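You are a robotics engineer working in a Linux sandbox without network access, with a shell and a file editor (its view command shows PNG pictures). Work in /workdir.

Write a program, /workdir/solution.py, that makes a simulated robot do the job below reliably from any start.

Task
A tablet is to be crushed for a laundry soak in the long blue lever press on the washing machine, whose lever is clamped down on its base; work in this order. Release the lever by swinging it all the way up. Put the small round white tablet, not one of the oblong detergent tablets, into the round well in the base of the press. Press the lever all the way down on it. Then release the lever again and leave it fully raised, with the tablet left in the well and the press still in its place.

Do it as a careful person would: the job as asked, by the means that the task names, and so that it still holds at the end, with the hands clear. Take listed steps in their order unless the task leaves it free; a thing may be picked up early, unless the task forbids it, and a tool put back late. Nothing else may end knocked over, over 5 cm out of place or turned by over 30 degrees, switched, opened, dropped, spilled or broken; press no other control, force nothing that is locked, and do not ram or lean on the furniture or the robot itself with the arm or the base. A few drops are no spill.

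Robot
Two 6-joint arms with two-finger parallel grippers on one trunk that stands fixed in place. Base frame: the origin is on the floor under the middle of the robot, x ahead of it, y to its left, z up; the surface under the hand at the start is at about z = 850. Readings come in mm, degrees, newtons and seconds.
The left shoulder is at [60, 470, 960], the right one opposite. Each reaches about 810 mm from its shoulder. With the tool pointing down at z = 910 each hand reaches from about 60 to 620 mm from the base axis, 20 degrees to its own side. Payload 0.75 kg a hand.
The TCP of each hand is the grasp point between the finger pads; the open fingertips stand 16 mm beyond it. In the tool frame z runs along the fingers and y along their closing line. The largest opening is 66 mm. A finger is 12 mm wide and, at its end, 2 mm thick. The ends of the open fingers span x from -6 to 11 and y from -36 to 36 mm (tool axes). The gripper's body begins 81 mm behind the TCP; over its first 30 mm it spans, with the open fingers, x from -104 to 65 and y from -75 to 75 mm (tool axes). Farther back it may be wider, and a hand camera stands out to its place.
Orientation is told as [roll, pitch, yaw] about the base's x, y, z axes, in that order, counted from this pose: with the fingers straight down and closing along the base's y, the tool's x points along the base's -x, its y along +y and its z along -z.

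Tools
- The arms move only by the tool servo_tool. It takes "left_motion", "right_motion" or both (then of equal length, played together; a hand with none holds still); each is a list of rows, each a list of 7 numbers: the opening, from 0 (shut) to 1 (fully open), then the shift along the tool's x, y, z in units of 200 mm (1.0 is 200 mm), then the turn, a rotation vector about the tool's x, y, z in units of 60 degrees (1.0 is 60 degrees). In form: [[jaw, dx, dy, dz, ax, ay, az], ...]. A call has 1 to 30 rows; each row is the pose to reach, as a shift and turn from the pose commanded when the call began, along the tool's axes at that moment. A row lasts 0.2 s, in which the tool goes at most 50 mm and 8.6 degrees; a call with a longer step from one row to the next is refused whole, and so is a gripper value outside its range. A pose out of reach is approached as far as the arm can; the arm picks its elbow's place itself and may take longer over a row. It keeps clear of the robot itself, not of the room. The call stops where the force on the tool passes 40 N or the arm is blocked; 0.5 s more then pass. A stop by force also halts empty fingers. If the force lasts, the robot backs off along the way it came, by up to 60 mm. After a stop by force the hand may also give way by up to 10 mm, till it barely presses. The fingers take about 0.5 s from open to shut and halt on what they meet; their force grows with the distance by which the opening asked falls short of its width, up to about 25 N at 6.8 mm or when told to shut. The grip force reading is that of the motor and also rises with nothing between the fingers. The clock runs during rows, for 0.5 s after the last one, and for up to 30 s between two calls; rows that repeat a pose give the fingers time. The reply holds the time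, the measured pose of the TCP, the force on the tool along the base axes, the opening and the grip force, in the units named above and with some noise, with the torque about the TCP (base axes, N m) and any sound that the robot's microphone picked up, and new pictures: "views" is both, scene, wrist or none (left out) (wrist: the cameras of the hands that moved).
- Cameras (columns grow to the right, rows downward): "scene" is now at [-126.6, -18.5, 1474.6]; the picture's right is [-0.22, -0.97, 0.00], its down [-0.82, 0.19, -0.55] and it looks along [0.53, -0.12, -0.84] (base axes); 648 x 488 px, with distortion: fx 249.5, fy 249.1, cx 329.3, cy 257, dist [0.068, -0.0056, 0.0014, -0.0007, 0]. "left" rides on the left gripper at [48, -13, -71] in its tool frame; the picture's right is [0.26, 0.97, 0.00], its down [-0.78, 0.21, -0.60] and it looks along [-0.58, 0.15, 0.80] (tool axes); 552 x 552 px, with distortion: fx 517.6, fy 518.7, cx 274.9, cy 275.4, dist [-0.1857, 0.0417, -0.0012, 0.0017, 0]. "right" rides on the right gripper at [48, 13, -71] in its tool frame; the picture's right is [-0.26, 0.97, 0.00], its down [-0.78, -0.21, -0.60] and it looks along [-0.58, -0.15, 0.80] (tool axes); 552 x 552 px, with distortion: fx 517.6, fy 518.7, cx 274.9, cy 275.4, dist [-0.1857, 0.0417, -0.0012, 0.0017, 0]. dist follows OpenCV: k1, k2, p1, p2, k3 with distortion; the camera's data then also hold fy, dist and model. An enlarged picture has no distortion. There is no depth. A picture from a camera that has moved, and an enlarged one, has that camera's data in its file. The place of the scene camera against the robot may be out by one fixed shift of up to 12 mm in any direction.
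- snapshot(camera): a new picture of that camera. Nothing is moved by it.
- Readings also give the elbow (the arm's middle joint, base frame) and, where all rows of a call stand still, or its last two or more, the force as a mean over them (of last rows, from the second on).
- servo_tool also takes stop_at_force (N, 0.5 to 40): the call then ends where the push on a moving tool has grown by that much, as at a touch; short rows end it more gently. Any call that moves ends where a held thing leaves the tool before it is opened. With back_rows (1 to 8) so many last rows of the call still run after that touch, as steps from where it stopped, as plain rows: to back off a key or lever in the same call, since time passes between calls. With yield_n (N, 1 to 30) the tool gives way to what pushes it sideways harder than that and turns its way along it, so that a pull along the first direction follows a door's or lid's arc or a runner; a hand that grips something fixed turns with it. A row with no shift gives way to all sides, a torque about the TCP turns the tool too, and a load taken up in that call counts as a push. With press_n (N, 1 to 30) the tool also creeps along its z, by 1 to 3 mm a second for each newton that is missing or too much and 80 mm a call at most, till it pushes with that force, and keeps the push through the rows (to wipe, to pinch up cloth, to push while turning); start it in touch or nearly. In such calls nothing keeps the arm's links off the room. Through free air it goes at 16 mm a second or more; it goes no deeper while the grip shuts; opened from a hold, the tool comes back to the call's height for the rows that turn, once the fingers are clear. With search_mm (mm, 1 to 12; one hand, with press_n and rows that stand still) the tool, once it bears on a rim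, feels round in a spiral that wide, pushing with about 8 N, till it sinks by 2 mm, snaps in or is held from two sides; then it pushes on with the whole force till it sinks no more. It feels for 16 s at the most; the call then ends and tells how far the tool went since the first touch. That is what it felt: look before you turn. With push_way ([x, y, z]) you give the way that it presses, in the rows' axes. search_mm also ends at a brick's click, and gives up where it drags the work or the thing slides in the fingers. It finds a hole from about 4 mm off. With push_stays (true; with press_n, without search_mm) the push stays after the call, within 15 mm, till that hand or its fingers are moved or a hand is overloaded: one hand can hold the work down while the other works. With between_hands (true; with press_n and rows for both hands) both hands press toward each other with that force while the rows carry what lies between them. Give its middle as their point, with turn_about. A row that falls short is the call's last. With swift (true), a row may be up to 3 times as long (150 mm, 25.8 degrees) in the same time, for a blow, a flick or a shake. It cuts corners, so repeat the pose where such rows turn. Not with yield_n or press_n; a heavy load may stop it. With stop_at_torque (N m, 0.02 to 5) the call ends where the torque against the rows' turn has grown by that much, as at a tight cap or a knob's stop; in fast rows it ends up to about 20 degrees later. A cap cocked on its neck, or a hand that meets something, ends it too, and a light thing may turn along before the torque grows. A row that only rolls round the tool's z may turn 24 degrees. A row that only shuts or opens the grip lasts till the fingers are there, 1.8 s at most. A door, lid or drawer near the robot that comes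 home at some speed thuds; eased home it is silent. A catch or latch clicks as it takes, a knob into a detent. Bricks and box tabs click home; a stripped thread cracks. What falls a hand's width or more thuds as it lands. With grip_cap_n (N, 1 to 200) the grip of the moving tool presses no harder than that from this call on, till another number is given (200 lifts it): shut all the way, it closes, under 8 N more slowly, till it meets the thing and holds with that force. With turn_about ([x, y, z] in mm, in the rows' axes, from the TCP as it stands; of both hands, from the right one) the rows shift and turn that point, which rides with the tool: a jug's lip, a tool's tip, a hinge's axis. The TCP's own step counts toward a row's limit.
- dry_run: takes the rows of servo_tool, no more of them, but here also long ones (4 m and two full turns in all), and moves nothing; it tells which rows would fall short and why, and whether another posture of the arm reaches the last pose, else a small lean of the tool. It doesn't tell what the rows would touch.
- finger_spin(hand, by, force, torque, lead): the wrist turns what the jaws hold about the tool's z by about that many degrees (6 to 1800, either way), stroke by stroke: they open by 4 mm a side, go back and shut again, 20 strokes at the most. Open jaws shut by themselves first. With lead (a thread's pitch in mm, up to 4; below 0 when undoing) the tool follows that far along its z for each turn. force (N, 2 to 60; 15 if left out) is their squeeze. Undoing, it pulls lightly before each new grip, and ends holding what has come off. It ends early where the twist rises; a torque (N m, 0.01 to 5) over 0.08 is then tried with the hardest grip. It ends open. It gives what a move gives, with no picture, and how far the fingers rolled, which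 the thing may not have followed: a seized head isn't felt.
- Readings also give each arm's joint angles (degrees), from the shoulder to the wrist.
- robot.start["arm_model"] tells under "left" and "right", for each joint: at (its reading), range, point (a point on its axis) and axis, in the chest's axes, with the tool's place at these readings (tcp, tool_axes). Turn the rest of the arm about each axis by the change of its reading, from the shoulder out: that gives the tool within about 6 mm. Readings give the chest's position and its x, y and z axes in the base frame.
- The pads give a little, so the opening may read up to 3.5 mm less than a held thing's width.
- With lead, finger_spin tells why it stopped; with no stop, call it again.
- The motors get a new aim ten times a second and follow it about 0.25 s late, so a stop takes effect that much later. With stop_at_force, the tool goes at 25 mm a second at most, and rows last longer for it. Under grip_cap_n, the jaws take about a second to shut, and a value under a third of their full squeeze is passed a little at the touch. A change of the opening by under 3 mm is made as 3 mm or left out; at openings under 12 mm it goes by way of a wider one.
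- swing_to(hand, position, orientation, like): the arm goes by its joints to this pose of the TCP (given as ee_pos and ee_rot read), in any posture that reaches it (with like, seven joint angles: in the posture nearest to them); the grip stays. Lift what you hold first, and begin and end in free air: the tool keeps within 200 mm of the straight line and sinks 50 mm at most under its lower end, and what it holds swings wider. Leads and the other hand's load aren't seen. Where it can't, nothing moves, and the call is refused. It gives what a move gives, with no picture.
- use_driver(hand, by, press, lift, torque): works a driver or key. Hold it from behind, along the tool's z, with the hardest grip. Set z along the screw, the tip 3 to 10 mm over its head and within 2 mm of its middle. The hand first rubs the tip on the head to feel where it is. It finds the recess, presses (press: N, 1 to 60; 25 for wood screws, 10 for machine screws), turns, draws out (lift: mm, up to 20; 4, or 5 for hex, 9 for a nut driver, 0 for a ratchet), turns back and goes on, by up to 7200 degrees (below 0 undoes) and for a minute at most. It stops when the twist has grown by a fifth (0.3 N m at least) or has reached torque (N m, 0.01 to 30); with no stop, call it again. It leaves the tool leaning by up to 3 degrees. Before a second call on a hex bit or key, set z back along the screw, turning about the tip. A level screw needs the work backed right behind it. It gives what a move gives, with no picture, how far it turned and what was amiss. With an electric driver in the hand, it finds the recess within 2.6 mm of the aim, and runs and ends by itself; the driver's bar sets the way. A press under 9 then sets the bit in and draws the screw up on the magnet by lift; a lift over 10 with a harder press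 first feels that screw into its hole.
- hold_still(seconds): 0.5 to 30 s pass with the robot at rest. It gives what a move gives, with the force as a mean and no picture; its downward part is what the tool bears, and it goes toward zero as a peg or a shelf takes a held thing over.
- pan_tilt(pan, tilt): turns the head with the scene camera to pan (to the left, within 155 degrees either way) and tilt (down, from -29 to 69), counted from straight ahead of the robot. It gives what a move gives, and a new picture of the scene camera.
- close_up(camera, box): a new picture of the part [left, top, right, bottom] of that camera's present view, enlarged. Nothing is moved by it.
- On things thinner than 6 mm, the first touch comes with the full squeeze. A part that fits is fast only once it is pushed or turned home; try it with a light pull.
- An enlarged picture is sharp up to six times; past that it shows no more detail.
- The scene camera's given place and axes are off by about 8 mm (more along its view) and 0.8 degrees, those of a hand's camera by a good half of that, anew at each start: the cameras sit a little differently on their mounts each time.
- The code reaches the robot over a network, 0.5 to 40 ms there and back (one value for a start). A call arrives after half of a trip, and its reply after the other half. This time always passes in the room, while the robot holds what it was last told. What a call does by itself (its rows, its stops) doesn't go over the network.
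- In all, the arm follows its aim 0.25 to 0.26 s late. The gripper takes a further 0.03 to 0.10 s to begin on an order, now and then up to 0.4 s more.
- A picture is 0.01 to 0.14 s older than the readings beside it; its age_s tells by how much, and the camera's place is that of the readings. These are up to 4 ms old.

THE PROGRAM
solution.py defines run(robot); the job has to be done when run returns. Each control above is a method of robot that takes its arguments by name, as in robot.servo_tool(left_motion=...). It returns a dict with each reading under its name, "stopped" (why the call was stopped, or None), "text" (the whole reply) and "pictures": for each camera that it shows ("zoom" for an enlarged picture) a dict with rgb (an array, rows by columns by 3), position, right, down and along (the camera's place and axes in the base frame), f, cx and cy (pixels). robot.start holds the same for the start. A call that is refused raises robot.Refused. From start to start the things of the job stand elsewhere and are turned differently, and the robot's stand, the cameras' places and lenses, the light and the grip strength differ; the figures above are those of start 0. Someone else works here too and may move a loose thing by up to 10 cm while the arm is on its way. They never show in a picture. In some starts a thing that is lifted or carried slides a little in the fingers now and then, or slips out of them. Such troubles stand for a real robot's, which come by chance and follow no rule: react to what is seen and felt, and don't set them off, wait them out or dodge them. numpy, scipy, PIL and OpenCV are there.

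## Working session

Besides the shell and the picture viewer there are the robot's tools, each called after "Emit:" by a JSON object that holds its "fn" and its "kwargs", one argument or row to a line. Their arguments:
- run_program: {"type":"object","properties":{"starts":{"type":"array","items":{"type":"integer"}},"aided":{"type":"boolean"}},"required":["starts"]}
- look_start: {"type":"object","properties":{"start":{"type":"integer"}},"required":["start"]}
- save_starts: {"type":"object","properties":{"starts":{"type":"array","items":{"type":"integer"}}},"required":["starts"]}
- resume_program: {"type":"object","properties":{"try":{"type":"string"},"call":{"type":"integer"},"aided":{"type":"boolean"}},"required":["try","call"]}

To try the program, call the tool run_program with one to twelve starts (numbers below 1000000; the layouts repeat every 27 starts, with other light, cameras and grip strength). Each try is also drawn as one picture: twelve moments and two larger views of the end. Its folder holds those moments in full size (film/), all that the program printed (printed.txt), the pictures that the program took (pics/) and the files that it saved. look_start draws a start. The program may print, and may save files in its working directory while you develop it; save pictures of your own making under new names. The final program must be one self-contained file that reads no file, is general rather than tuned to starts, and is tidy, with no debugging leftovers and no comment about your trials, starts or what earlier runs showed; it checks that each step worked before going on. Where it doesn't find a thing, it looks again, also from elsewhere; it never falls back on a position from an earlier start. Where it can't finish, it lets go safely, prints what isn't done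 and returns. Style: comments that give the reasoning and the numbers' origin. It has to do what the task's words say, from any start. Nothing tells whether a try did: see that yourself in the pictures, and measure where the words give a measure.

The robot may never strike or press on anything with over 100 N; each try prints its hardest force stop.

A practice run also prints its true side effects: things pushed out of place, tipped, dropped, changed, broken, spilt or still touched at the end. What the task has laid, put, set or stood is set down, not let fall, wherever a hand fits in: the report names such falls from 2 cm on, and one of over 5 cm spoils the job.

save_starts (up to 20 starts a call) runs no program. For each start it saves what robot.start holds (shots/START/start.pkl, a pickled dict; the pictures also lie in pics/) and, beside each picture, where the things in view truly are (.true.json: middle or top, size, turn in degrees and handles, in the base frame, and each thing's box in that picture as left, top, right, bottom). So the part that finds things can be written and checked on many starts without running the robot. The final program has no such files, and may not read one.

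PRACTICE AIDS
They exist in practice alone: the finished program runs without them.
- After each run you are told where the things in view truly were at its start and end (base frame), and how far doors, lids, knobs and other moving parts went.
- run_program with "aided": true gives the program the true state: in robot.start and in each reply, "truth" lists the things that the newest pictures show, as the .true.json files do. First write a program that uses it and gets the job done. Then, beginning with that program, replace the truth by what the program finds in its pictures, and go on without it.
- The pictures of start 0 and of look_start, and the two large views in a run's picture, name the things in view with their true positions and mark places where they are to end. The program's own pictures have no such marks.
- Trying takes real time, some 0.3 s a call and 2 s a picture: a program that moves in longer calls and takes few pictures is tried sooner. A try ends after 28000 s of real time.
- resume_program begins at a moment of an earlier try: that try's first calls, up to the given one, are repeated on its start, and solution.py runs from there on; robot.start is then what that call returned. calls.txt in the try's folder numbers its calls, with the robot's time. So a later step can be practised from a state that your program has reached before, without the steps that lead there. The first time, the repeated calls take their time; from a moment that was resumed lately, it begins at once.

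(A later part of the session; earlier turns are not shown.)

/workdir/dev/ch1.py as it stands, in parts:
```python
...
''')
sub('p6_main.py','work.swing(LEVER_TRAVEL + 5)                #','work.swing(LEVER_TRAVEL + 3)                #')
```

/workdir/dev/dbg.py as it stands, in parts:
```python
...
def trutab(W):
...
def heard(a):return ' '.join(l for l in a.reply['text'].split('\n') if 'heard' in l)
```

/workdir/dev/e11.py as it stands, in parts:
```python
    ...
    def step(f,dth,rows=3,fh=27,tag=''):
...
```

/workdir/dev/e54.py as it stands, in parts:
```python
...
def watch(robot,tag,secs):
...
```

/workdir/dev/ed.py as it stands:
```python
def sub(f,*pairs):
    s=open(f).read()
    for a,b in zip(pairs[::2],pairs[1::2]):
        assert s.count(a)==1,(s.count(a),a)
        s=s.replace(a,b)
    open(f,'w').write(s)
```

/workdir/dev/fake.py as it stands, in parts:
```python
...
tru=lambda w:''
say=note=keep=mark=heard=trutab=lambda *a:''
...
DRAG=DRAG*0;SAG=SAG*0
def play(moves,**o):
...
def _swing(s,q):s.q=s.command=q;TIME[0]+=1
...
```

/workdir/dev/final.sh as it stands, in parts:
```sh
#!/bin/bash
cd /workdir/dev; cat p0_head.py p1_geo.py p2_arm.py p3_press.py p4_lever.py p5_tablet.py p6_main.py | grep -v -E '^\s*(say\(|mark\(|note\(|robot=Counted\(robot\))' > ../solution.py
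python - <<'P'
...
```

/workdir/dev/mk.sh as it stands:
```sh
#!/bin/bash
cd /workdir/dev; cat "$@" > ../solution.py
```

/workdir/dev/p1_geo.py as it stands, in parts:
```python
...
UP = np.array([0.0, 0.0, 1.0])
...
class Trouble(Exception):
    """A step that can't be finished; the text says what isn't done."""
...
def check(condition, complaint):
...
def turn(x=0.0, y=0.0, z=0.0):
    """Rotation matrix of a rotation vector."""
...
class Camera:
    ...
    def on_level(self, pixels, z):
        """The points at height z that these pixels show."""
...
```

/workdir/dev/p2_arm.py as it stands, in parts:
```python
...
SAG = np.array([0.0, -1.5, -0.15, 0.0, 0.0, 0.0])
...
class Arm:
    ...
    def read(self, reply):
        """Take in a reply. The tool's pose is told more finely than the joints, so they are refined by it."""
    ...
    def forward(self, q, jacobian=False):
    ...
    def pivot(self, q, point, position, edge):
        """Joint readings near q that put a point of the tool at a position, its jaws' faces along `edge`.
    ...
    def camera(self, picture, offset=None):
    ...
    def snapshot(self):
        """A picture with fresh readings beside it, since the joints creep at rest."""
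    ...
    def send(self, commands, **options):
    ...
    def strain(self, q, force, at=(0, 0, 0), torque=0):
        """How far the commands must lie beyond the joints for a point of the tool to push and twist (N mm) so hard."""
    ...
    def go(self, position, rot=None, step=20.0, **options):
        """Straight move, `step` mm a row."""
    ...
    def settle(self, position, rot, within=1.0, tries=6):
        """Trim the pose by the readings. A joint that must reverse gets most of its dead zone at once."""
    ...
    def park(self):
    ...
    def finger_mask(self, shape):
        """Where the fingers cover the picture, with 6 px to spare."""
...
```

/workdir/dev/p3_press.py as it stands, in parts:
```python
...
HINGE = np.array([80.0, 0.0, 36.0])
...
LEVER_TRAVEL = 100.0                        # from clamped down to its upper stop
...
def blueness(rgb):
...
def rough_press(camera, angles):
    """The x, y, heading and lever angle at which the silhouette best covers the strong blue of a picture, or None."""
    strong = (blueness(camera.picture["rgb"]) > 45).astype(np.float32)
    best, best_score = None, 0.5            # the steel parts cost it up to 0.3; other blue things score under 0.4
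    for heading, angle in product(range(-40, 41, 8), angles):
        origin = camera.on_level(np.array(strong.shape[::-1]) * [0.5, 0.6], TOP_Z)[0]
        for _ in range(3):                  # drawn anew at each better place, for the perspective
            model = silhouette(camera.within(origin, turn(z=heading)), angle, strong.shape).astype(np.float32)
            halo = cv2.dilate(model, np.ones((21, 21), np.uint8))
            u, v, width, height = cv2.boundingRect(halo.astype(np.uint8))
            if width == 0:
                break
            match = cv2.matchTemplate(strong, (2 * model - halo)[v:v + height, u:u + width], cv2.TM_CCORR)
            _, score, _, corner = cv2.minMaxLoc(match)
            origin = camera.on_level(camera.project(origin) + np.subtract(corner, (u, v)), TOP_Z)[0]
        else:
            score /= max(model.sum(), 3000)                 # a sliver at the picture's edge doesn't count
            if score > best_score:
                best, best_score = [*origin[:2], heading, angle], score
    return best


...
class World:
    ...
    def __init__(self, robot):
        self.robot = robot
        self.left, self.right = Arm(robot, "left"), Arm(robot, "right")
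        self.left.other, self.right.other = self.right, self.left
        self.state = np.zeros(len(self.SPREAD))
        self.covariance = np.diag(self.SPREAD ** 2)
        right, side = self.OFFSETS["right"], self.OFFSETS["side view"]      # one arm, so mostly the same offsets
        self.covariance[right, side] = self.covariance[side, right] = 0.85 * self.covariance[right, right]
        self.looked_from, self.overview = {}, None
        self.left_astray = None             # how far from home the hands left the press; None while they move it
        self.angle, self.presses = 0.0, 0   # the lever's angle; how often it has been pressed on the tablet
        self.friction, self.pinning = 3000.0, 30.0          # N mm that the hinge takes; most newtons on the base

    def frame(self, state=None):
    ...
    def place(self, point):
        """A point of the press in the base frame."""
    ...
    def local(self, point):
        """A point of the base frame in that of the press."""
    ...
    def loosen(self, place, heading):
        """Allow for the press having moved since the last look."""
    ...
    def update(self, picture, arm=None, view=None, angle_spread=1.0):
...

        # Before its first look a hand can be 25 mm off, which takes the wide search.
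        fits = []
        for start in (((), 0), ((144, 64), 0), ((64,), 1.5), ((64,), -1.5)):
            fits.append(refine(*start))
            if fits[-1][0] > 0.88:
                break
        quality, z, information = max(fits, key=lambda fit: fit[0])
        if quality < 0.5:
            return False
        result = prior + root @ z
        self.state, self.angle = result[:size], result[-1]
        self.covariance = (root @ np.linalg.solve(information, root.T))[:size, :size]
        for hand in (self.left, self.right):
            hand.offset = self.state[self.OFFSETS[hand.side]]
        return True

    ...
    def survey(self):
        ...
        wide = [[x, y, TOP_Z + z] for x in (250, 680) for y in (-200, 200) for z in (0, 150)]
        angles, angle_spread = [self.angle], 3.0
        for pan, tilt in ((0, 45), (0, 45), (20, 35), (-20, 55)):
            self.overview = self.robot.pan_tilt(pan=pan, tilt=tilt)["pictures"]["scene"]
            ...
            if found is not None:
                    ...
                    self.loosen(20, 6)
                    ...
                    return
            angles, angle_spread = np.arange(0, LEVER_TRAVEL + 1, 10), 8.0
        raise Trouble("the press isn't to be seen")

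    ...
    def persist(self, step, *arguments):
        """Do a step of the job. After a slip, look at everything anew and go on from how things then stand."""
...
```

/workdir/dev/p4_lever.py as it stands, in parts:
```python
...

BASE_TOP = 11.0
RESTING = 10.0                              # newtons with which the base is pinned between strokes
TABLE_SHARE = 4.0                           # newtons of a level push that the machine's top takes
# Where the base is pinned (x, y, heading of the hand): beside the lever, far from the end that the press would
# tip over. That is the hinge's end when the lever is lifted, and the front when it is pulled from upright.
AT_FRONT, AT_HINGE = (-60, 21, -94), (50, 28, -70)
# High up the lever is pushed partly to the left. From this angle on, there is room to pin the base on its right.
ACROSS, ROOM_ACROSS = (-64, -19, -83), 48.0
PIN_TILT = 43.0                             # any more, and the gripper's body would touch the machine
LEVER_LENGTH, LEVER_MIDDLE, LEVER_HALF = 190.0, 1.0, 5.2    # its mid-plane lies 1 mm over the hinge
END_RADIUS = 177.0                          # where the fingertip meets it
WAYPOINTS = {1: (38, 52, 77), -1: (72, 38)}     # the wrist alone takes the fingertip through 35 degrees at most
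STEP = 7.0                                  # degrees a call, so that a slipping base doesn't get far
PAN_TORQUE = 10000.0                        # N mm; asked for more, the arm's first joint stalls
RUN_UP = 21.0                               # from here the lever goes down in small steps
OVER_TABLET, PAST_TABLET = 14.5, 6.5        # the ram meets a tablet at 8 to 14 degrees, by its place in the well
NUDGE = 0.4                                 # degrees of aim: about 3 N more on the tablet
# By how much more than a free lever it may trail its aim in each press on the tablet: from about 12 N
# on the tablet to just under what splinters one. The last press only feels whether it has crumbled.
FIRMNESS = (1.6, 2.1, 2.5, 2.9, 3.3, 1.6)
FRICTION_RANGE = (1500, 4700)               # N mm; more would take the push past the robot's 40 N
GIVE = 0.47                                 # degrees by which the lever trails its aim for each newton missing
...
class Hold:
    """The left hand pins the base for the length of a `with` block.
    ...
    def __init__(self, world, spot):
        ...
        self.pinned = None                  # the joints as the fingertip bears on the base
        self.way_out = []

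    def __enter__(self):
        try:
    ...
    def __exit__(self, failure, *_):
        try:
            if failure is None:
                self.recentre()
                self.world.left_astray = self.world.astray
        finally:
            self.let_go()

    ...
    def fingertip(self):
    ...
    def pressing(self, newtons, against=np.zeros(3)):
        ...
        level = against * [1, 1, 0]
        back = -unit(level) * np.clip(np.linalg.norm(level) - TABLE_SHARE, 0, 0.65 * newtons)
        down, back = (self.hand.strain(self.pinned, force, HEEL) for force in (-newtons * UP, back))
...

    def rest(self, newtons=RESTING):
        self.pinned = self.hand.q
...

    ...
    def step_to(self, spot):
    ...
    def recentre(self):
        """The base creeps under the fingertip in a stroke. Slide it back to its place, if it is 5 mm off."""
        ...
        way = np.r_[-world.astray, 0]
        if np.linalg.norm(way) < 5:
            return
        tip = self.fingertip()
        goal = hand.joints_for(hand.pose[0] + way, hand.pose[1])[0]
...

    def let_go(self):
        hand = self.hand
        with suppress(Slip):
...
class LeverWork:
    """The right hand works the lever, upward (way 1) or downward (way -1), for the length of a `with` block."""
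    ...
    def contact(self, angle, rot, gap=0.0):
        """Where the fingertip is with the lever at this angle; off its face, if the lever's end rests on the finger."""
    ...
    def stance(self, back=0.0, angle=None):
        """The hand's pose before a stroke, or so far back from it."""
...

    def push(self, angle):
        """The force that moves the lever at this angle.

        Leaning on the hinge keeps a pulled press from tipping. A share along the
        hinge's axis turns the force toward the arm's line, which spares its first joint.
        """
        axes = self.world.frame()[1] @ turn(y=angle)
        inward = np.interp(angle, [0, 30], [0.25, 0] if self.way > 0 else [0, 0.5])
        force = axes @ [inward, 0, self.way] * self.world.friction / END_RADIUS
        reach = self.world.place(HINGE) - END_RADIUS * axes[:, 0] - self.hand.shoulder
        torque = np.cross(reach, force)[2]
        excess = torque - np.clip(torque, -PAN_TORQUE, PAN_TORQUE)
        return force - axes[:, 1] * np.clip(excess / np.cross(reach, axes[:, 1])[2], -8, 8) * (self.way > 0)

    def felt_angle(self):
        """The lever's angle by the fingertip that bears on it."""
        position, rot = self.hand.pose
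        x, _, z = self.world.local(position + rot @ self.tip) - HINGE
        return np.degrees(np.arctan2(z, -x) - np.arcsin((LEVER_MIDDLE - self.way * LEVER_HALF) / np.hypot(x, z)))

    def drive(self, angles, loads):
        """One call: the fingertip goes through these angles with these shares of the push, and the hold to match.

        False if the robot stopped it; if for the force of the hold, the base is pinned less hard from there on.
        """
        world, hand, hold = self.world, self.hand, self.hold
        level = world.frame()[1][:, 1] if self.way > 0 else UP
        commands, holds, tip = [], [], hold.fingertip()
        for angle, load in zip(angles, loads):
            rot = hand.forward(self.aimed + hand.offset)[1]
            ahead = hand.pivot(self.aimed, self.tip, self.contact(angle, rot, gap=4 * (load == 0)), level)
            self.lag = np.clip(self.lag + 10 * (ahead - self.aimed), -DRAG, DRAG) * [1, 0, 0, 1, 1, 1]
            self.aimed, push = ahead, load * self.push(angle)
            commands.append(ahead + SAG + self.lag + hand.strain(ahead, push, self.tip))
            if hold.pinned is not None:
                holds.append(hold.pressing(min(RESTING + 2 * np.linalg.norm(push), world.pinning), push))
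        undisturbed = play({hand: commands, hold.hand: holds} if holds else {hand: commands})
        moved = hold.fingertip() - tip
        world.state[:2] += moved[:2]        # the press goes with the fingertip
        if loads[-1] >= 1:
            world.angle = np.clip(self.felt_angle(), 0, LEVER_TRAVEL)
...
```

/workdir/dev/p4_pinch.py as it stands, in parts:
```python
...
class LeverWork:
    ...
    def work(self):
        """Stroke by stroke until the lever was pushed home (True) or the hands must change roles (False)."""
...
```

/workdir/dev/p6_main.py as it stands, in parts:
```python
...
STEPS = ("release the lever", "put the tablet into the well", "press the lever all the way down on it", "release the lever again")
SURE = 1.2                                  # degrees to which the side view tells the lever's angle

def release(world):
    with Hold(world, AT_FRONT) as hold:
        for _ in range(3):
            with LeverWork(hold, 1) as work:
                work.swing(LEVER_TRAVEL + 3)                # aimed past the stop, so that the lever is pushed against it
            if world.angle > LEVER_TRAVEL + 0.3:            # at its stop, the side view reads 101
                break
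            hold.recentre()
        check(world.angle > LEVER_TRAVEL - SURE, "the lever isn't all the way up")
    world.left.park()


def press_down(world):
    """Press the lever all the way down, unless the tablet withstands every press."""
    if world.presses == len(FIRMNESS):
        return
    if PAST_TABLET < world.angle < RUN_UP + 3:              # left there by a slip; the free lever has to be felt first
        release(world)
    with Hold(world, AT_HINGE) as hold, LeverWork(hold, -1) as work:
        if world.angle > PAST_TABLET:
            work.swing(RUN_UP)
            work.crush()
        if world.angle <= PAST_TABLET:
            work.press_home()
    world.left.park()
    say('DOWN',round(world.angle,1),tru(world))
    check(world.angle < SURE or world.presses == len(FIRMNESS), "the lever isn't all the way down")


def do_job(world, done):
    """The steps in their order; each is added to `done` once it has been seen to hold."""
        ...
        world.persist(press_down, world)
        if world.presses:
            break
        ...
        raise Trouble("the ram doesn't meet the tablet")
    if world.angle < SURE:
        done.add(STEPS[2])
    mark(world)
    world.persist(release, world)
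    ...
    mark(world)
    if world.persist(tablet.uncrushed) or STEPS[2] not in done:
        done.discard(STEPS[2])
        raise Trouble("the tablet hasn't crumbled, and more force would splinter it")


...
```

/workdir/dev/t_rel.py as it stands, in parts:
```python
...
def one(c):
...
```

Emit:
{"fn": "resume_program", "kwargs": {
  "try": "153_start39",
  "call": 213,
  "aided": true
}}

```text
start 39: the program crashed; ended at 248 s after 69 calls; force stops 0; side effects: crusher lever is still touched; picture: runs/158_start39/film.png
truly, at the start (base frame, mm): crusher lever middle [471.0, 0.0, 885.0], turned to 0.0 degrees (shut -100.0, open 0.0); tablet middle [464.0, -120.0, 879.0], turned 90.0 degrees; pill crusher top [504.0, 0.0, 863.0], turned -90.0 degrees; gall soap bar middle [464.0, -120.0, 863.0], turned 90.0 degrees; button middle [484.0, 100.0, 852.0], turned 90.0 degrees; pill crusher middle [474.0, 0.0, 872.0], turned -90.0 degrees; washing machine program dial middle [299.0, -65.0, 776.0], turned to -0.0 degrees (shut 0.0, open 315.0); sponge middle [500.0, -280.0, 866.0]; washing machine soap drawer middle [390.0, 116.0, 770.0], slid to 0.0 (shut 0.0, open 200.0); washing machine power button middle [307.0, -220.0, 760.0], slid to -0.0 (shut 0.0, open 2.0); tumble dryer start button middle [287.0, 305.0, 760.0], slid to -0.0 (shut 0.0, open 2.0); washing machine start button middle [307.0, -325.0, 760.0], slid to -0.0 (shut 0.0, open 2.0)
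truly, at the end (base frame, mm): crusher lever middle [477.0, 4.0, 894.0], turned to -5.8 degrees (shut -100.0, open 0.0); tablet middle [500.0, 6.0, 868.0], turned 90.0 degrees; pill crusher top [509.0, 4.0, 863.0], turned -89.0 degrees; pill crusher middle [479.0, 4.0, 872.0], turned -89.0 degrees; button middle [484.0, 100.0, 852.0], turned 90.0 degrees; gall soap bar middle [465.0, -117.0, 863.0], turned 90.0 degrees; washing machine program dial middle [299.0, -65.0, 776.0], turned to -0.0 degrees (shut 0.0, open 315.0); dosing cup middle [634.0, 140.0, 880.0], turned 90.0 degrees; washing machine soap drawer middle [390.0, 116.0, 770.0], slid to 0.0 (shut 0.0, open 200.0); cleaning cloth middle [468.0, 402.0, 853.0], its own corners [[579.0, 288.0, 854.0], [584.0, 505.0, 853.0], [364.0, 512.0, 854.0], [359.0, 294.0, 853.0]], 100% lying open; washing machine power button middle [307.0, -220.0, 760.0], slid to -0.0 (shut 0.0, open 2.0); laundry liquid bottle middle [734.0, 20.0, 959.0], turned -90.0 degrees; bottle cap middle [734.0, 20.0, 1063.0], turned -90.0 degrees; sponge middle [500.0, -280.0, 866.0]; tumble dryer start button middle [287.0, 305.0, 760.0], slid to -0.0 (shut 0.0, open 2.0); face cloth middle [728.0, 402.0, 853.0], its own corners [[827.0, 298.0, 853.0], [833.0, 496.0, 854.0], [634.0, 502.0, 854.0], [628.0, 305.0, 854.0]], 100% lying open
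truly, parts that move: crusher lever turns from -100 (shut) to 0 (open) degrees: 0 at the start, -11.5 to 0 on the way, -5.8 at the end; washing machine program dial turns from 0 (shut) to 315 (open) degrees: -0 at the start, -0 to -0 on the way, -0 at the end; washing machine soap drawer slides from 0 (shut) to 200 (open) mm: 0 at the start, 0 to 0 on the way, 0 at the end; washing machine power button slides from 0 (shut) to 2 (open) mm: -0 at the start, -0 to -0 on the way, -0 at the end; tumble dryer start button slides from 0 (shut) to 2 (open) mm: -0 at the start, -0 to -0 on the way, -0 at the end; washing machine start button slides from 0 (shut) to 2 (open) mm: -0 at the start, -0 to -0 on the way, -0 at the end; washer tap turns from 0 (shut) to 90 (open) degrees: 90 at the start, 90 to 90 on the way, 90 at the end
12.3 x-0.2 F7 10.7T? P480,1/2 ; 10.8 x0.4 F8 9.8T? P480,1/2 ; 9.3 x1.4 F9 9.4T? P479,0/2 ; 7.8 x2.6 F10 9.1T? P479,0/2 ; 6.3 x3.7 F13 8.6T? P479,1/2 ; 4.8 x4.6 F15 8.1T? P479,1/2 ; 3.3 x5.2 F16 7.2T? P479,1/2 ; 1.8 x6.4 F18 6.9T? P479,3/1 ; 0.3 x7.9 F20 6.8T? P479,3/1 ; -1.2 x9.0 F21 6.3T? P479,3/1 ; -2.7 x10.1 F21 5.8T21,2/5 P479,4/1 ; Traceback (most recent call last):
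  File "<frozen runpy>", line 203, in _run_module_as_main
  File "<frozen runpy>", line 88, in _run_code
  File "solution.py", line 1584, in run
    aim-=1.5;ok=work.drive([aim]*2,[1,1])
                ~~~~~~~~~~^^^^^^^^^^^^^^^
  File "solution.py", line 1011, in drive
    ahead = hand.pivot(self.aimed, self.tip, self.contact(angle, rot, gap=4 * (load == 0)), level)
  File "solution.py", line 262, in pivot
    check(np.linalg.norm(miss) < 3, "the lever is out of reach")
    ~~~~~^^^^^^^^^^^^^^^^^^^^^^^^^^^^^^^^^^^^^^^^^^^^^^^^^^^^^^^
  File "solution.py", line 28, in check
    raise Slip(complaint)
<run_path>.Slip: the lever is out of reach
```

```bash
cd /workdir; cat runs/151_start48/printed.txt; ls runs/151_start48 runs/151_start48/pics | grep -v scene | head -70 | tr '\n' ' '; cat dev/t_rel.py
```

```text
[404.2  53.3   4.4] L-100.0 P404,48/4
front True 0.89 [404.2  53.2   4.4] [-59.8  22.   10. ] L-100.0 P404,48/4 L [ 2. -3.  7.]
across True 0.79 [404.1  53.2   4.4] [-48.3 -20.7  10.5] L-99.9 P404,48/4 L [ 3. -3.  5.]
18 True True 0.78 [407.   54.1   4.6] [-48.6 -20.   12.3] L-100.0 P407,50/4 L [10.  9. 28.]
22 True False 0.45 [406.3  53.6   4.6] [-48.8 -20.   12.1] L-100.0 P407,49/5 L [14. 11. 29.]
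24 True False 0.35 [403.7  52.5   4.6] [-50.3 -20.6  12.4] L-100.0 P407,49/5 L [15. 10. 32.]
26 False True 0.79 [400.4  51.2   4.9] [-52.  -22.5  12.5] L-100.0 P409,47/5 L [-2.  2.  8.]
[405.5  51.1   3.8] L-100.0 P409,41/1
hinge False 0.03 [405.5  51.1   3.8] [53.3 26.9 14.2] L-100.0 P409,41/1 L [-2.  0. 10.]
runs/151_start48: calls.txt film film.png fit_01_l.jpg fit_02_l.jpg fit_03_r.jpg fit_04_r.jpg fit_05_l.jpg fit_06_l.jpg fit_07_l.jpg fit_08_l.jpg fit_09_l.jpg fit_10_l.jpg fit_11_s.jpg fit_12_l.jpg fit_13_l.jpg fit_14_l.jpg log.txt look_08.pkl look_09.pkl look_14.pkl pics printed.txt solution.py  runs/151_start48/pics: 111_left.json 111_left.png 113_left.json 113_left.png 125_right.json 125_right.png 127_right.json 127_right.png 133_left.json 133_left.png 142_left.json 142_left.png 153_left.json 153_left.png 157_left.json 157_left.png 161_left.json 161_left.png 166_left.json 166_left.png 172_right.json 172_right.png 183_left.json 183_left.png 186_left.json 186_left.png 197_left.json 197_left.png exec(open('/workdir/dev/fake.py').read())
import sys
from multiprocessing import Pool
_st=LeverWork.stroke;_eo=LeverWork.ease_off
def st(s,a):TAG[0]=f'stroke{s.world.angle:.0f}';return _st(s,a)
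def eo(s):_eo(s);TAG[0]=f'after{s.world.angle:.0f}'
LeverWork.stroke=st;LeverWork.ease_off=eo
def one(c):
    W=setup(c[:2],c[2]);W.angle=c[3];TAG[0]='enter';e=''
    try:
        with Hold(W,AT_FRONT) as h, LeverWork(h,1) as w:w.swing(103)
    except Slip as s:e=f'SLIP {s} at {W.angle:.0f}'
    r=report(16)
    return f'{c} {e} minE{min(l[2]["right"][0][2] for l in LOG if "stroke" in l[0]):.0f} '+' '.join(f'{k[0]}:{k[1]}{v[0]}{v[1]}' for k,v in r.items() if (k[1]!="l-top" or v[0]<10) and not(k[1]=="l-lever" and v[1].startswith("fing")))
with Pool(4) as p:
    for s in p.map(one,[(383,0,0,0),(370,0,-8,0),(400,-50,0,0),(475,-50,0,0),(490,-50,10,0),(490,3,0,0),(462,50,0,0),(490,56,-8,0),(505,60,10,0),(401,50,10,0),(430,0,0,20),(430,0,0,30),(430,0,0,36.5),(430,0,0,49.5),(430,0,0,97)]):print(s[:330])
```

```bash
cd /workdir/runs/151_start48; python -c "
from PIL import Image
fs=['133_left','142_left','153_left','157_left','161_left','166_left']
o=Image.new('RGB',(3*400,800))
for i,f in enumerate(fs):o.paste(Image.open(f'pics/{f}.png').resize((400,400)),(i%3*400,i//3*400))
o.save('/tmp/m.png')"; cat /workdir/dev/fake.py
```

```text
# kinematic stand-in: records hand poses of the whole plan, reports reach and clearance
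exec(open('/workdir/dev/coll.py').read())
exec(open('/workdir/dev/p4_lever.py').read())
import os
if os.path.exists('/workdir/dev/p5_tablet.py'):exec(open('/workdir/dev/p5_tablet.py').read())
tru=lambda w:''
say=note=keep=mark=heard=trutab=lambda *a:''
LOG=[];TAG=['']
_strain=Arm.strain
Arm.strain=lambda s,q,*a,**k:np.zeros(6)
DRAG=DRAG*0;SAG=SAG*0
def play(moves,**o):
    A=list(moves);T=0
    for step in np.stack([moves[a] for a in A],axis=1):
        n=1
        for a,c in zip(A,step):
            (p0,r0),(p1,r1)=a.forward(a.q),a.forward(c);n=max(n,int(max(np.linalg.norm(p1-p0)/48,np.linalg.norm(rotvec(r1@r0.T))/8.3))+1)
        T+=.2*n
        for a,c in zip(A,step):a.q=a.command=c;a.width=a.opening
        LOG.append((TAG[0],W.angle,{s:(a.q.copy(),a.opening) for s,a in arms.items()},[a.side for a in A]))
    TIME[0]+=T+.5
    return True
TIME=[0]
def _swing(s,q):s.q=s.command=q;TIME[0]+=1
Arm.swing=_swing
def _look(s,arm,angle_spread=1,view=None):TIME[0]+=1.5
World.look=_look
def setup(c,hd=0):
    global W
    LOG.clear();TIME[0]=0
    W=World(robot);arms.update(left=W.left,right=W.right)
    for a in arms.values():a.q=a.command=PARK.copy();a.opening=66
    W.state[:3]=[*c,hd];W.set_home();W.friction=3300
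    return W
HC={}
def hpts(sign,w):
    k=(sign,round(w))
    if k not in HC:
        P=hand(sign,w,5.);HC[k]=(np.vstack(list(P.values())),np.concatenate([[n]*len(v) for n,v in P.items()]))
    return HC[k]
a_=np.radians(np.arange(0,360,15))
cyl=lambda x,y,r,z0,z1:surf([(x+r*np.cos(t),y+r*np.sin(t),z) for t in a_ for z in(z0,z1)],4)
OB={k:cKDTree(v) for k,v in dict(soap=surf(box((-37,17),(-161,-79),(0,26))),tablet=cyl(-10,-120,9,26,32),cup=cyl(160,140,30,0,60),bottle=cyl(260,20,45,0,221),sponge=surf(box((55,145),(-315,-245),(0,32))),
    base=surf(box((-100,100),(-37.5,37.5),(0,11))),cheek=np.vstack([surf(box((60,95),(19*s,26*s),(11,45)),2) for s in(1,-1)]+[cyl(30,0,27,11,19)])).items()}
LEV=cKDTree(np.vstack([surf(box((-190,10),(-15,15),(-4,6))),cyl(-50,0,18,-21,-4)]))
def report(limit=14):
    O,Rp=W.frame();res={}
    for tag,ang,st,mov in LOG:
        P={}
        for s,(q,w) in st.items():
            p,R=arms[s].forward(q);pts,names=hpts(arms[s].sign,w);P[s]=((p+pts@R.T-O)@Rp,names,p+pts@R.T)
        def put(k,d,names):
            i=d.argmin();key=(tag,k)
            if d[i]<res.get(key,(99,))[0]:res[key]=(round(d[i]),str(names[i]))
        for s in mov:
            X,names,G=P[s];body=~np.char.startswith(names,'tip')
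            for k,T in OB.items():put(s[0]+'-'+k,T.query(X[body],distance_upper_bound=40)[0],names[body])
            put(s[0]+'-top',X[body,2],names[body])
            put(s[0]+'-rtable',np.hypot(np.maximum(G[:,0]-150,0),np.maximum(G[:,2]-893,0)),names)
            if 'stroke' not in tag:
                b2=body&~np.char.startswith(names,'fing') if 'in' in tag else body
                put(s[0]+'-lever',LEV.query((X[b2]-HINGE)@turn(y=ang),distance_upper_bound=40)[0],names[b2])
            q=st[s][0];m=np.minimum(q-arms[s].limits[0],arms[s].limits[1]-q);put(s[0]+'-limit',m+8,[f'j{i+1}' for i in range(6)])
        put('hands',cKDTree(P['left'][0]).query(P['right'][0],distance_upper_bound=40)[0],P['right'][1])
    return {k:v for k,v in res.items() if v[0]<limit and k[1]!='l-base'}
```

View /tmp/m.png

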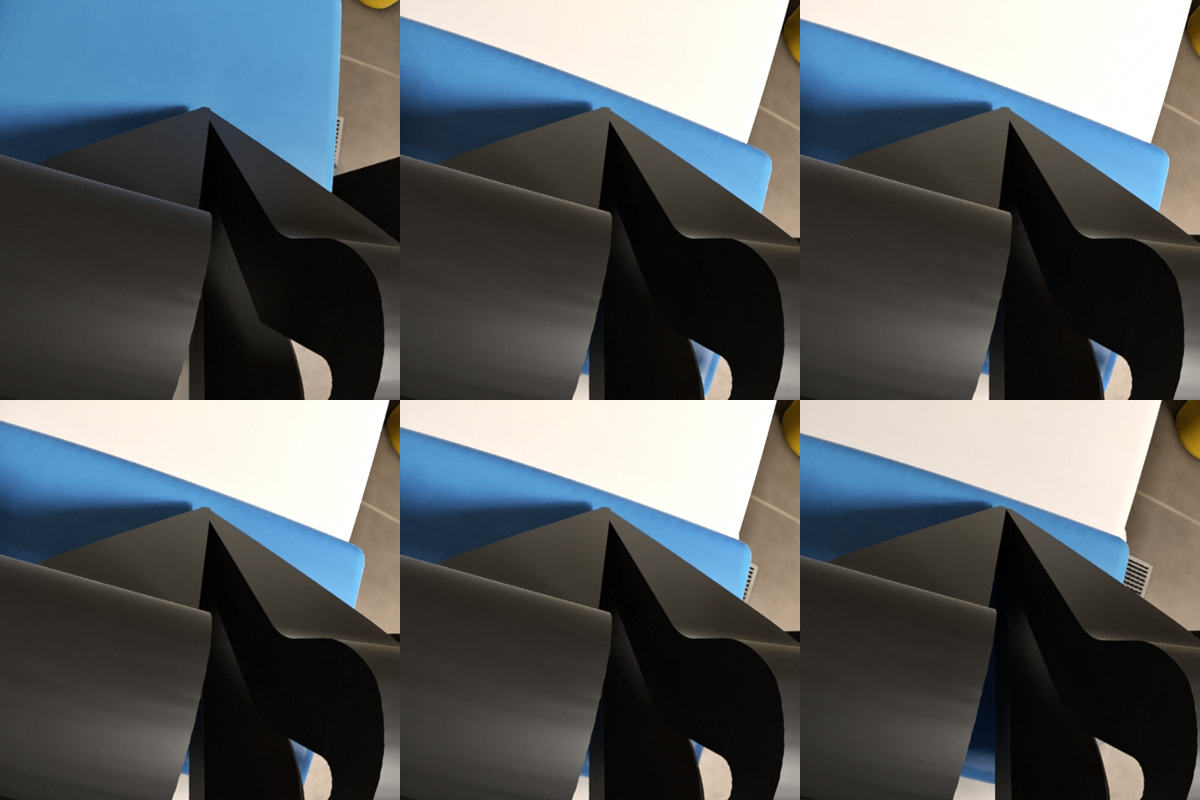

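```bash
cd /workdir/dev; cp p4_lever.py p4_v7.py; cp p6_main.py p6_v5.py; cp p3_press.py p3_v2.py; python - <<'P'
from ed import sub
f='p4_lever.py'
sub(f,'''BASE_TOP = 11.0
RESTING = 10.0                              # newtons with which the base is pinned between strokes
TABLE_SHARE = 4.0                           # newtons of a level push that the machine's top takes
''','''BASE_TOP, BASE_FRONT = 11.0, -100.0
RESTING = 10.0                              # newtons with which the base is pinned between strokes
TABLE_SHARE = 4.0                           # newtons of a level push that the machine's top takes
FINGER_FRICTION = 0.57                      # level push that the fingertip holds, for each newton of pinning
SAFE_READING = 35.0                         # newtons; the robot stops at 40, and friction moves the reading by 3
''',
'AT_FRONT, AT_HINGE = (-60, 21, -94), (50, 28, -70)','AT_FRONT, AT_HINGE = (-52, 21, -94), (50, 28, -70)',
'ACROSS, ROOM_ACROSS = (-64, -19, -83), 48.0','ACROSS, ROOM_ACROSS = (-48, -19, -83), 48.0',
'''STEP = 7.0                                  # degrees a call, so that a slipping base doesn't get far
''','''STEP = {1: 7.0, -1: 40.0}                   # degrees a call: few going up, where the base may slide
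''',
'''NUDGE = 0.4                                 # degrees of aim: about 3 N more on the tablet
# By how much more than a free lever it may trail its aim in each press on the tablet: from about 12 N
# on the tablet to just under what splinters one. The last press only feels whether it has crumbled.
FIRMNESS = (1.6, 2.1, 2.5, 2.9, 3.3, 1.6)
''','''NUDGE, TOUCH = 0.4, 0.8                     # degrees of aim, and of trailing it: about 3 and 6 N on the tablet
''',
'''        self.way_out = []

    def __enter__''','''        self.limit = 30.0                   # most newtons with which it does so
        self.way_out = []

    def __enter__''',
'''            if failure is None:
                self.recentre()
                self.world.left_astray = self.world.astray
''','''            if failure is None:
                self.recentre()
                self.world.left_astray = self.world.astray
''',
'0, 0.65 * newtons)','0, FINGER_FRICTION * newtons)',
'''        if np.linalg.norm(way) < 5:
            return
''','''        if self.pinned is None or np.linalg.norm(way) < 5:
            return
''',
'''    def let_go(self):
''','''    def watch(self):
        """A hard push makes the base slide away under the fingertip. Its front end, in the hand's picture, tells how far."""
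        world, hand = self.world, self.hand
        picture = world.robot.snapshot(camera="left")["pictures"]["left"]
        blue = (blueness(picture["rgb"]) > 40) & (hand.finger_mask(picture["rgb"].shape[:2]) == 0)
        check(blue.sum() > 2000, "the base isn't under the fingertip")
        top = hand.camera(picture).on_level(np.argwhere(blue)[::5, ::-1], self.fingertip()[2] - 2)
        slid = np.percentile(world.local(top)[:, 0], 0.1) - BASE_FRONT
        world.state[:2] += slid * world.frame()[1][:2, 0]
        say(f'   slid {slid:.1f} tip {world.local(self.fingertip())} P{world.state[:3]} lim {self.limit:.1f}')

    @property
    def secure(self):
        """Whether the fingertip is still 25 mm from the base's front end, and the press within 25 mm of its place."""
        return self.world.local(self.fingertip())[0] > BASE_FRONT + 25 and np.linalg.norm(self.world.astray) < 25

    def let_go(self):
''')
s=open(f).read()
a=s.index('    def push(self, angle):');
s=s[:a]+'''    def push(self, angle):
        """The force that moves the lever at this angle."""
        axes = self.world.frame()[1] @ turn(y=angle)
        # Leaning on the hinge keeps a pulled press from tipping.
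        inward = np.interp(angle, [0, 30], [0.25, 0] if self.way > 0 else [0, 0.5])
        force = axes @ [inward, 0, self.way] * self.world.friction / END_RADIUS
        if self.way < 0:
            return force
        # A share along the hinge's axis turns the force toward the arm's line, which spares its first joint.
        reach = self.world.place(HINGE) - END_RADIUS * axes[:, 0] - self.hand.shoulder
        torque = np.cross(reach, force)[2]
        excess = torque - np.clip(torque, -PAN_TORQUE, PAN_TORQUE)
        return force - axes[:, 1] * np.clip(excess / np.cross(reach, axes[:, 1])[2], -8, 8)

    def felt_angle(self):
        """The lever's angle by the fingertip that bears on it."""
        position, rot = self.hand.pose
        x, _, z = self.world.local(position + rot @ self.tip) - HINGE
        return np.degrees(np.arctan2(z, -x) - np.arcsin((LEVER_MIDDLE - self.way * LEVER_HALF) / np.hypot(x, z)))

    def commands(self, angles, loads):
        """Joint commands that take the fingertip through these angles with these shares of the push."""
        hand, level = self.hand, self.world.frame()[1][:, 1] if self.way > 0 else UP
        for angle, load in zip(angles, loads):
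            rot = hand.forward(self.aimed + hand.offset)[1]
            ahead = hand.pivot(self.aimed, self.tip, self.contact(angle, rot, gap=4 * (load == 0)), level)
            self.lag = np.clip(self.lag + 10 * (ahead - self.aimed), -DRAG, DRAG) * [1, 0, 0, 1, 1, 1]
            self.aimed = ahead
            yield ahead + SAG + self.lag + hand.strain(ahead, load * self.push(angle), self.tip)

    def drive(self, angles, loads):
        """One call of a stroke, with the base pinned to match if it is held. False if the robot stopped it."""
        world, hand, hold = self.world, self.hand, self.hold
        commands = list(self.commands(angles, loads))
        if hold.pinned is None:
            undisturbed = hand.send(commands)
        else:
            undisturbed = hold.meet([load * self.push(angle) for angle, load in zip(angles, loads)], {hand: commands})
            if self.way > 0 and angles[-1] > 35 and loads[-1]:      # lower down, the push has little level share
                hold.watch()
        if loads[-1] >= 1:
            world.angle = np.clip(self.felt_angle(), 0, LEVER_TRAVEL)
            say(f'>{angles[-1]:.1f} felt {self.felt_angle():.2f} f{world.friction:.0f} F{np.linalg.norm(hand.force):.0f},{np.linalg.norm(hold.hand.force):.0f}',tru(world),heard(hand))
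        return undisturbed

    def stroke(self, aim):
        """Set the fingertip to the lever, take up the force and move it to `aim`."""
        world, hand = self.world, self.hand
        check(hand.go(*self.stance(), step=10), "the fingers met the lever")
        hand.settle(*self.stance(), within=1.5, tries=3)
        self.aimed, self.lag = hand.q, hand.command - hand.q - SAG
        if self.hold.pinned is not None:
            self.hold.pinned = self.hold.hand.q
        angles = np.linspace(world.angle, aim, int(abs(aim - world.angle) / 4.5) + 2)
        world.loosen(5, 2)
        return self.drive([world.angle, world.angle, *angles], [0.2, 0.6, *np.ones(len(angles))])

    def ease_off(self):
        self.drive([self.world.angle] * 2, [0.4, 0])

    def swing(self, goal):
        """Stroke by stroke to `goal`. False if one is cut short, which calls for a new look and a new hold."""
        world, way = self.world, self.way
        for end in [w for w in WAYPOINTS[way] if way * world.angle + 4 < way * w < way * goal] + [goal]:
            if way > 0 and world.angle > ROOM_ACROSS and self.hold.spot != ACROSS:
                self.hold.step_to(ACROSS)
            followed = self.follow(end)
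            self.ease_off()
            if not followed:
                return False
        return True

    def follow(self, end):
        """One stroke, step by step. By how much the lever trails its aim tells the hinge's friction."""
        world = self.world
        aims = np.linspace(world.angle, end, int(abs(end - world.angle) / STEP[self.way]) + 2)[1:]
        for aim in aims:
            if not (self.stroke(aim) if aim == aims[0] else self.drive([aim] * 2, [1, 1])):
                return False
            trail = self.way * (aim - world.angle)
            if aim < LEVER_TRAVEL - 3:
                world.friction = np.clip(world.friction + 0.6 * trail / GIVE * END_RADIUS, *FRICTION_RANGE)
            if abs(trail) > 6 or not self.hold.secure:
                return False
        return True

    def nudge(self, aim):
        """Move the aim a little; returns by how much the lever then trails it."""
        check(self.drive([aim] * 2, [1, 1]), "the stroke was stopped")
        return self.world.angle - aim

    def meet_tablet(self):
        """Lower the lever till the ram just touches the tablet: forced while the base is pinned, it splinters."""
        world = self.world
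        aim = world.angle + 1
        check(self.stroke(aim), "the stroke was stopped")
        trails = [world.angle - aim]
        while world.angle > OVER_TABLET:
            aim -= 1
            trails.append(self.nudge(aim))
            check(trails[-1] < 6, "the lever doesn't go on")
        free = np.median(trails[-4:])                       # with nothing under the ram
        while world.angle > PAST_TABLET:
            aim -= NUDGE
            if self.nudge(aim) > free + TOUCH:
                world.tablet_met = True
                break
        say('touch',round(free,2),round(world.friction),tru(world),trutab(world))
        self.ease_off()

    def bear_down(self):
        """Press the lever toward its stop, and 4 N beyond its friction there, as far as the force reading allows."""
        world = self.world
        undisturbed = self.stroke(world.angle)
        aims = np.linspace(world.angle, 0, int(world.angle / 1.5) + 2)[1:]
        for aim, more in [*zip(aims, 0 * aims), (0, 2), (0, 4)]:
            if undisturbed and np.linalg.norm(self.hand.force) < SAFE_READING:
                undisturbed = self.drive([aim] * 2, [1 + more * END_RADIUS / world.friction] * 2)
        world.tablet_met |= world.angle > 3
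        say('bore',round(world.angle,1),tru(world),trutab(world))
        # Off the lever again, with room for it to spring back by 3 degrees.
        self.drive([world.angle, world.angle + 3, world.angle + 6], [0.4, 0, 0])
        world.angle = np.clip(world.angle + 4, 0, OVER_TABLET)

    def crush(self):
        """Press hard, with the base let go: so flat a lever neither tips the press nor squeezes it away.

        The tablet crumbles as the load comes off, and then the lever goes all the way down.
        """
        self.hold.let_go()
        self.bear_down()
        self.world.robot.hold_still(seconds=3)
        say('  off',tru(self.world),trutab(self.world))
        self.bear_down()
'''
s=s.replace('''    def rest(self, newtons=RESTING):''','''    def meet(self, pushes, moves):
        """Play the other hand's moves and pin the base against its pushes. False if the robot stopped the call."""
        world, hand, tip = self.world, self.hand, self.fingertip()
        # The lever is 1.3 times as far from the tipping edge as the fingertip.
        newtons = [min(RESTING + 1.3 * np.linalg.norm(push), self.limit) for push in pushes]
        undisturbed = play({**moves, hand: list(map(self.pressing, newtons, pushes))})
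        moved = self.fingertip() - tip
        world.state[:2] += moved[:2]        # the press goes with the fingertip
        check(np.linalg.norm(moved) < 15 and abs(moved[2]) < 6, "the hold on the base gave way")
        if not undisturbed:
            self.rest()
        elif newtons[-1] == self.limit:
            self.limit = np.clip(self.limit + 0.5 * (SAFE_READING - np.linalg.norm(hand.force)), 24, 37)
        return undisturbed

    def rest(self, newtons=RESTING):''')
open(f,'w').write(s)

f='p3_press.py'
sub(f,'''        self.angle, self.presses = 0.0, 0   # the lever's angle; how often it has been pressed on the tablet
        self.friction, self.pinning = 3000.0, 30.0          # N mm that the hinge takes; most newtons on the base
''','''        self.angle, self.friction = 0.0, 3000.0             # the lever's angle, and the N mm that its hinge takes
        self.tablet_met = False             # by the ram
''',
'''    best, best_score = None, 0.5            # the steel parts cost it up to 0.3; other blue things score under 0.4
''','''    best, best_score = None, 0
''',
'''            score /= max(model.sum(), 3000)                 # a sliver at the picture's edge doesn't count
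            if score > best_score:
''','''            # The steel parts cost the press up to 0.3 of its area; other blue things and slivers score under 0.4.
            if score > max(best_score, 0.5 * model.sum(), 1500):
''',
'''        if quality < 0.5:
            return False
        result = prior + root @ z
''','''        result = prior + root @ z
        if quality < 0.5 or not -5 < result[-1] < LEVER_TRAVEL + 5:
            return False
''',
'''        angles, angle_spread = [self.angle], 3.0
''','''        any_angle = np.arange(0, LEVER_TRAVEL + 1, 10), 8.0
        angles, angle_spread = ([0.0], 3.0) if self.overview is None else any_angle     # clamped down at first
''',
'''            angles, angle_spread = np.arange(0, LEVER_TRAVEL + 1, 10), 8.0
''','''            angles, angle_spread = any_angle
''')

f='p6_main.py'
s=open(f).read()
a=s.index('def release(world):');b=s.index('def do_job')
s=s[:a]+'''def release(world):
    for _ in range(8):
        before = world.angle
        with Hold(world, ACROSS if before > ROOM_ACROSS else AT_FRONT) as hold, LeverWork(hold, 1) as work:
            work.swing(LEVER_TRAVEL + 3)                    # aimed past the stop, so that the lever is pushed against it
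        # At its stop, the side view reads 101; a little less will do if one more push didn't change it.
        if world.angle > LEVER_TRAVEL + 0.3 or min(before, world.angle) > LEVER_TRAVEL - SURE:
            return world.left.park()
    raise Trouble("the lever doesn't go all the way up")


def press_down(world):
    for _ in range(8):
        if world.angle > OVER_TABLET:
            with Hold(world, AT_HINGE) as hold, LeverWork(hold, -1) as work:
                if world.angle < RUN_UP + 4 or work.swing(RUN_UP):
                    hold.recentre()
                    work.meet_tablet()
                    work.crush()
        else:
            with LeverWork(Hold(world, AT_HINGE), -1) as work:
                work.crush()
        say('DOWN',round(world.angle,1),tru(world))
        if world.angle < SURE:
            return world.left.park()
    raise Trouble("the lever doesn't go all the way down")


'''+s[b:]
s=s.replace('if world.presses:','if world.tablet_met:').replace('''    if world.angle < SURE:
        done.add(STEPS[2])
''','''    done.add(STEPS[2])
''').replace('''    if world.persist(tablet.uncrushed) or STEPS[2] not in done:
        done.discard(STEPS[2])
        raise Trouble("the tablet hasn't crumbled, and more force would splinter it")
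''','''    if world.persist(tablet.uncrushed):
        done.discard(STEPS[2])
        raise Trouble("the tablet hasn't crumbled")
''')
open(f,'w').write(s)
P
python - <<'P'
import re
s=open('/workdir/dev/fake.py').read()
if 'Hold.watch' not in s:
    s=s.replace('def _swing(s,q)','Hold.watch=lambda s:None\ndef _swing(s,q)');open('/workdir/dev/fake.py','w').write(s)
P
timeout 560 python t_rel.py
```

```text
(383, 0, 0, 0)  minE78 enter:r-rtable14rail stroke0:r-rtable14rail after52:l-lever13cam
(370, 0, -8, 0)  minE80 enter:r-rtable9rail stroke0:r-rtable6rail after52:l-lever13cam
(400, -50, 0, 0)  minE90 after52:l-lever13cam
(475, -50, 0, 0)  minE78 after52:l-lever13cam
(490, -50, 10, 0)  minE71 after52:l-lever13cam
(490, 3, 0, 0)  minE61 after52:l-lever13cam
(462, 50, 0, 0)  minE57 after52:l-lever13cam
(490, 56, -8, 0)  minE50 after52:l-lever13cam
(505, 60, 10, 0)  minE35 after52:l-lever13cam
(401, 50, 10, 0)  minE64 after52:l-lever13cam
(430, 0, 0, 20)  minE74 after52:l-lever13cam
(430, 0, 0, 30)  minE74 enter:l-lever12cam after52:l-lever13cam
(430, 0, 0, 36.5)  minE74 enter:l-lever11cam after52:l-lever13cam
(430, 0, 0, 49.5)  minE74 enter:l-lever7cam
(430, 0, 0, 97)  minE63 
```

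```bash
cd /workdir/dev; python - <<'P'
from ed import sub
sub('p4_lever.py','(-48, -19, -83), 48.0','(-48, -19, -83), 51.0','{1: (38, 52, 77)','{1: (38, 55, 78)',
'''        self.limit = 30.0                   # most newtons with which it does so
''','''        self.limit = world.pinning          # most newtons with which it does so
''',
'''        if not undisturbed:
            self.rest()
''','''        if not undisturbed:
            if "left hand" in hand.reply["stopped"]:
                world.pinning = max(world.pinning - 2, 24)
            self.rest()
''')
sub('p3_press.py','''        self.tablet_met = False             # by the ram
''','''        self.pinning = 30.0                 # newtons on the base, until the force reading allows more
        self.tablet_met = False             # by the ram
''')
P
./mk.sh p1_geo.py p2_arm.py p3_press.py p4_lever.py p5_tablet.py p6_main.py dbg.py; python -c "import ast;ast.parse(open('/workdir/solution.py').read())"
```

```text
(no output)
```

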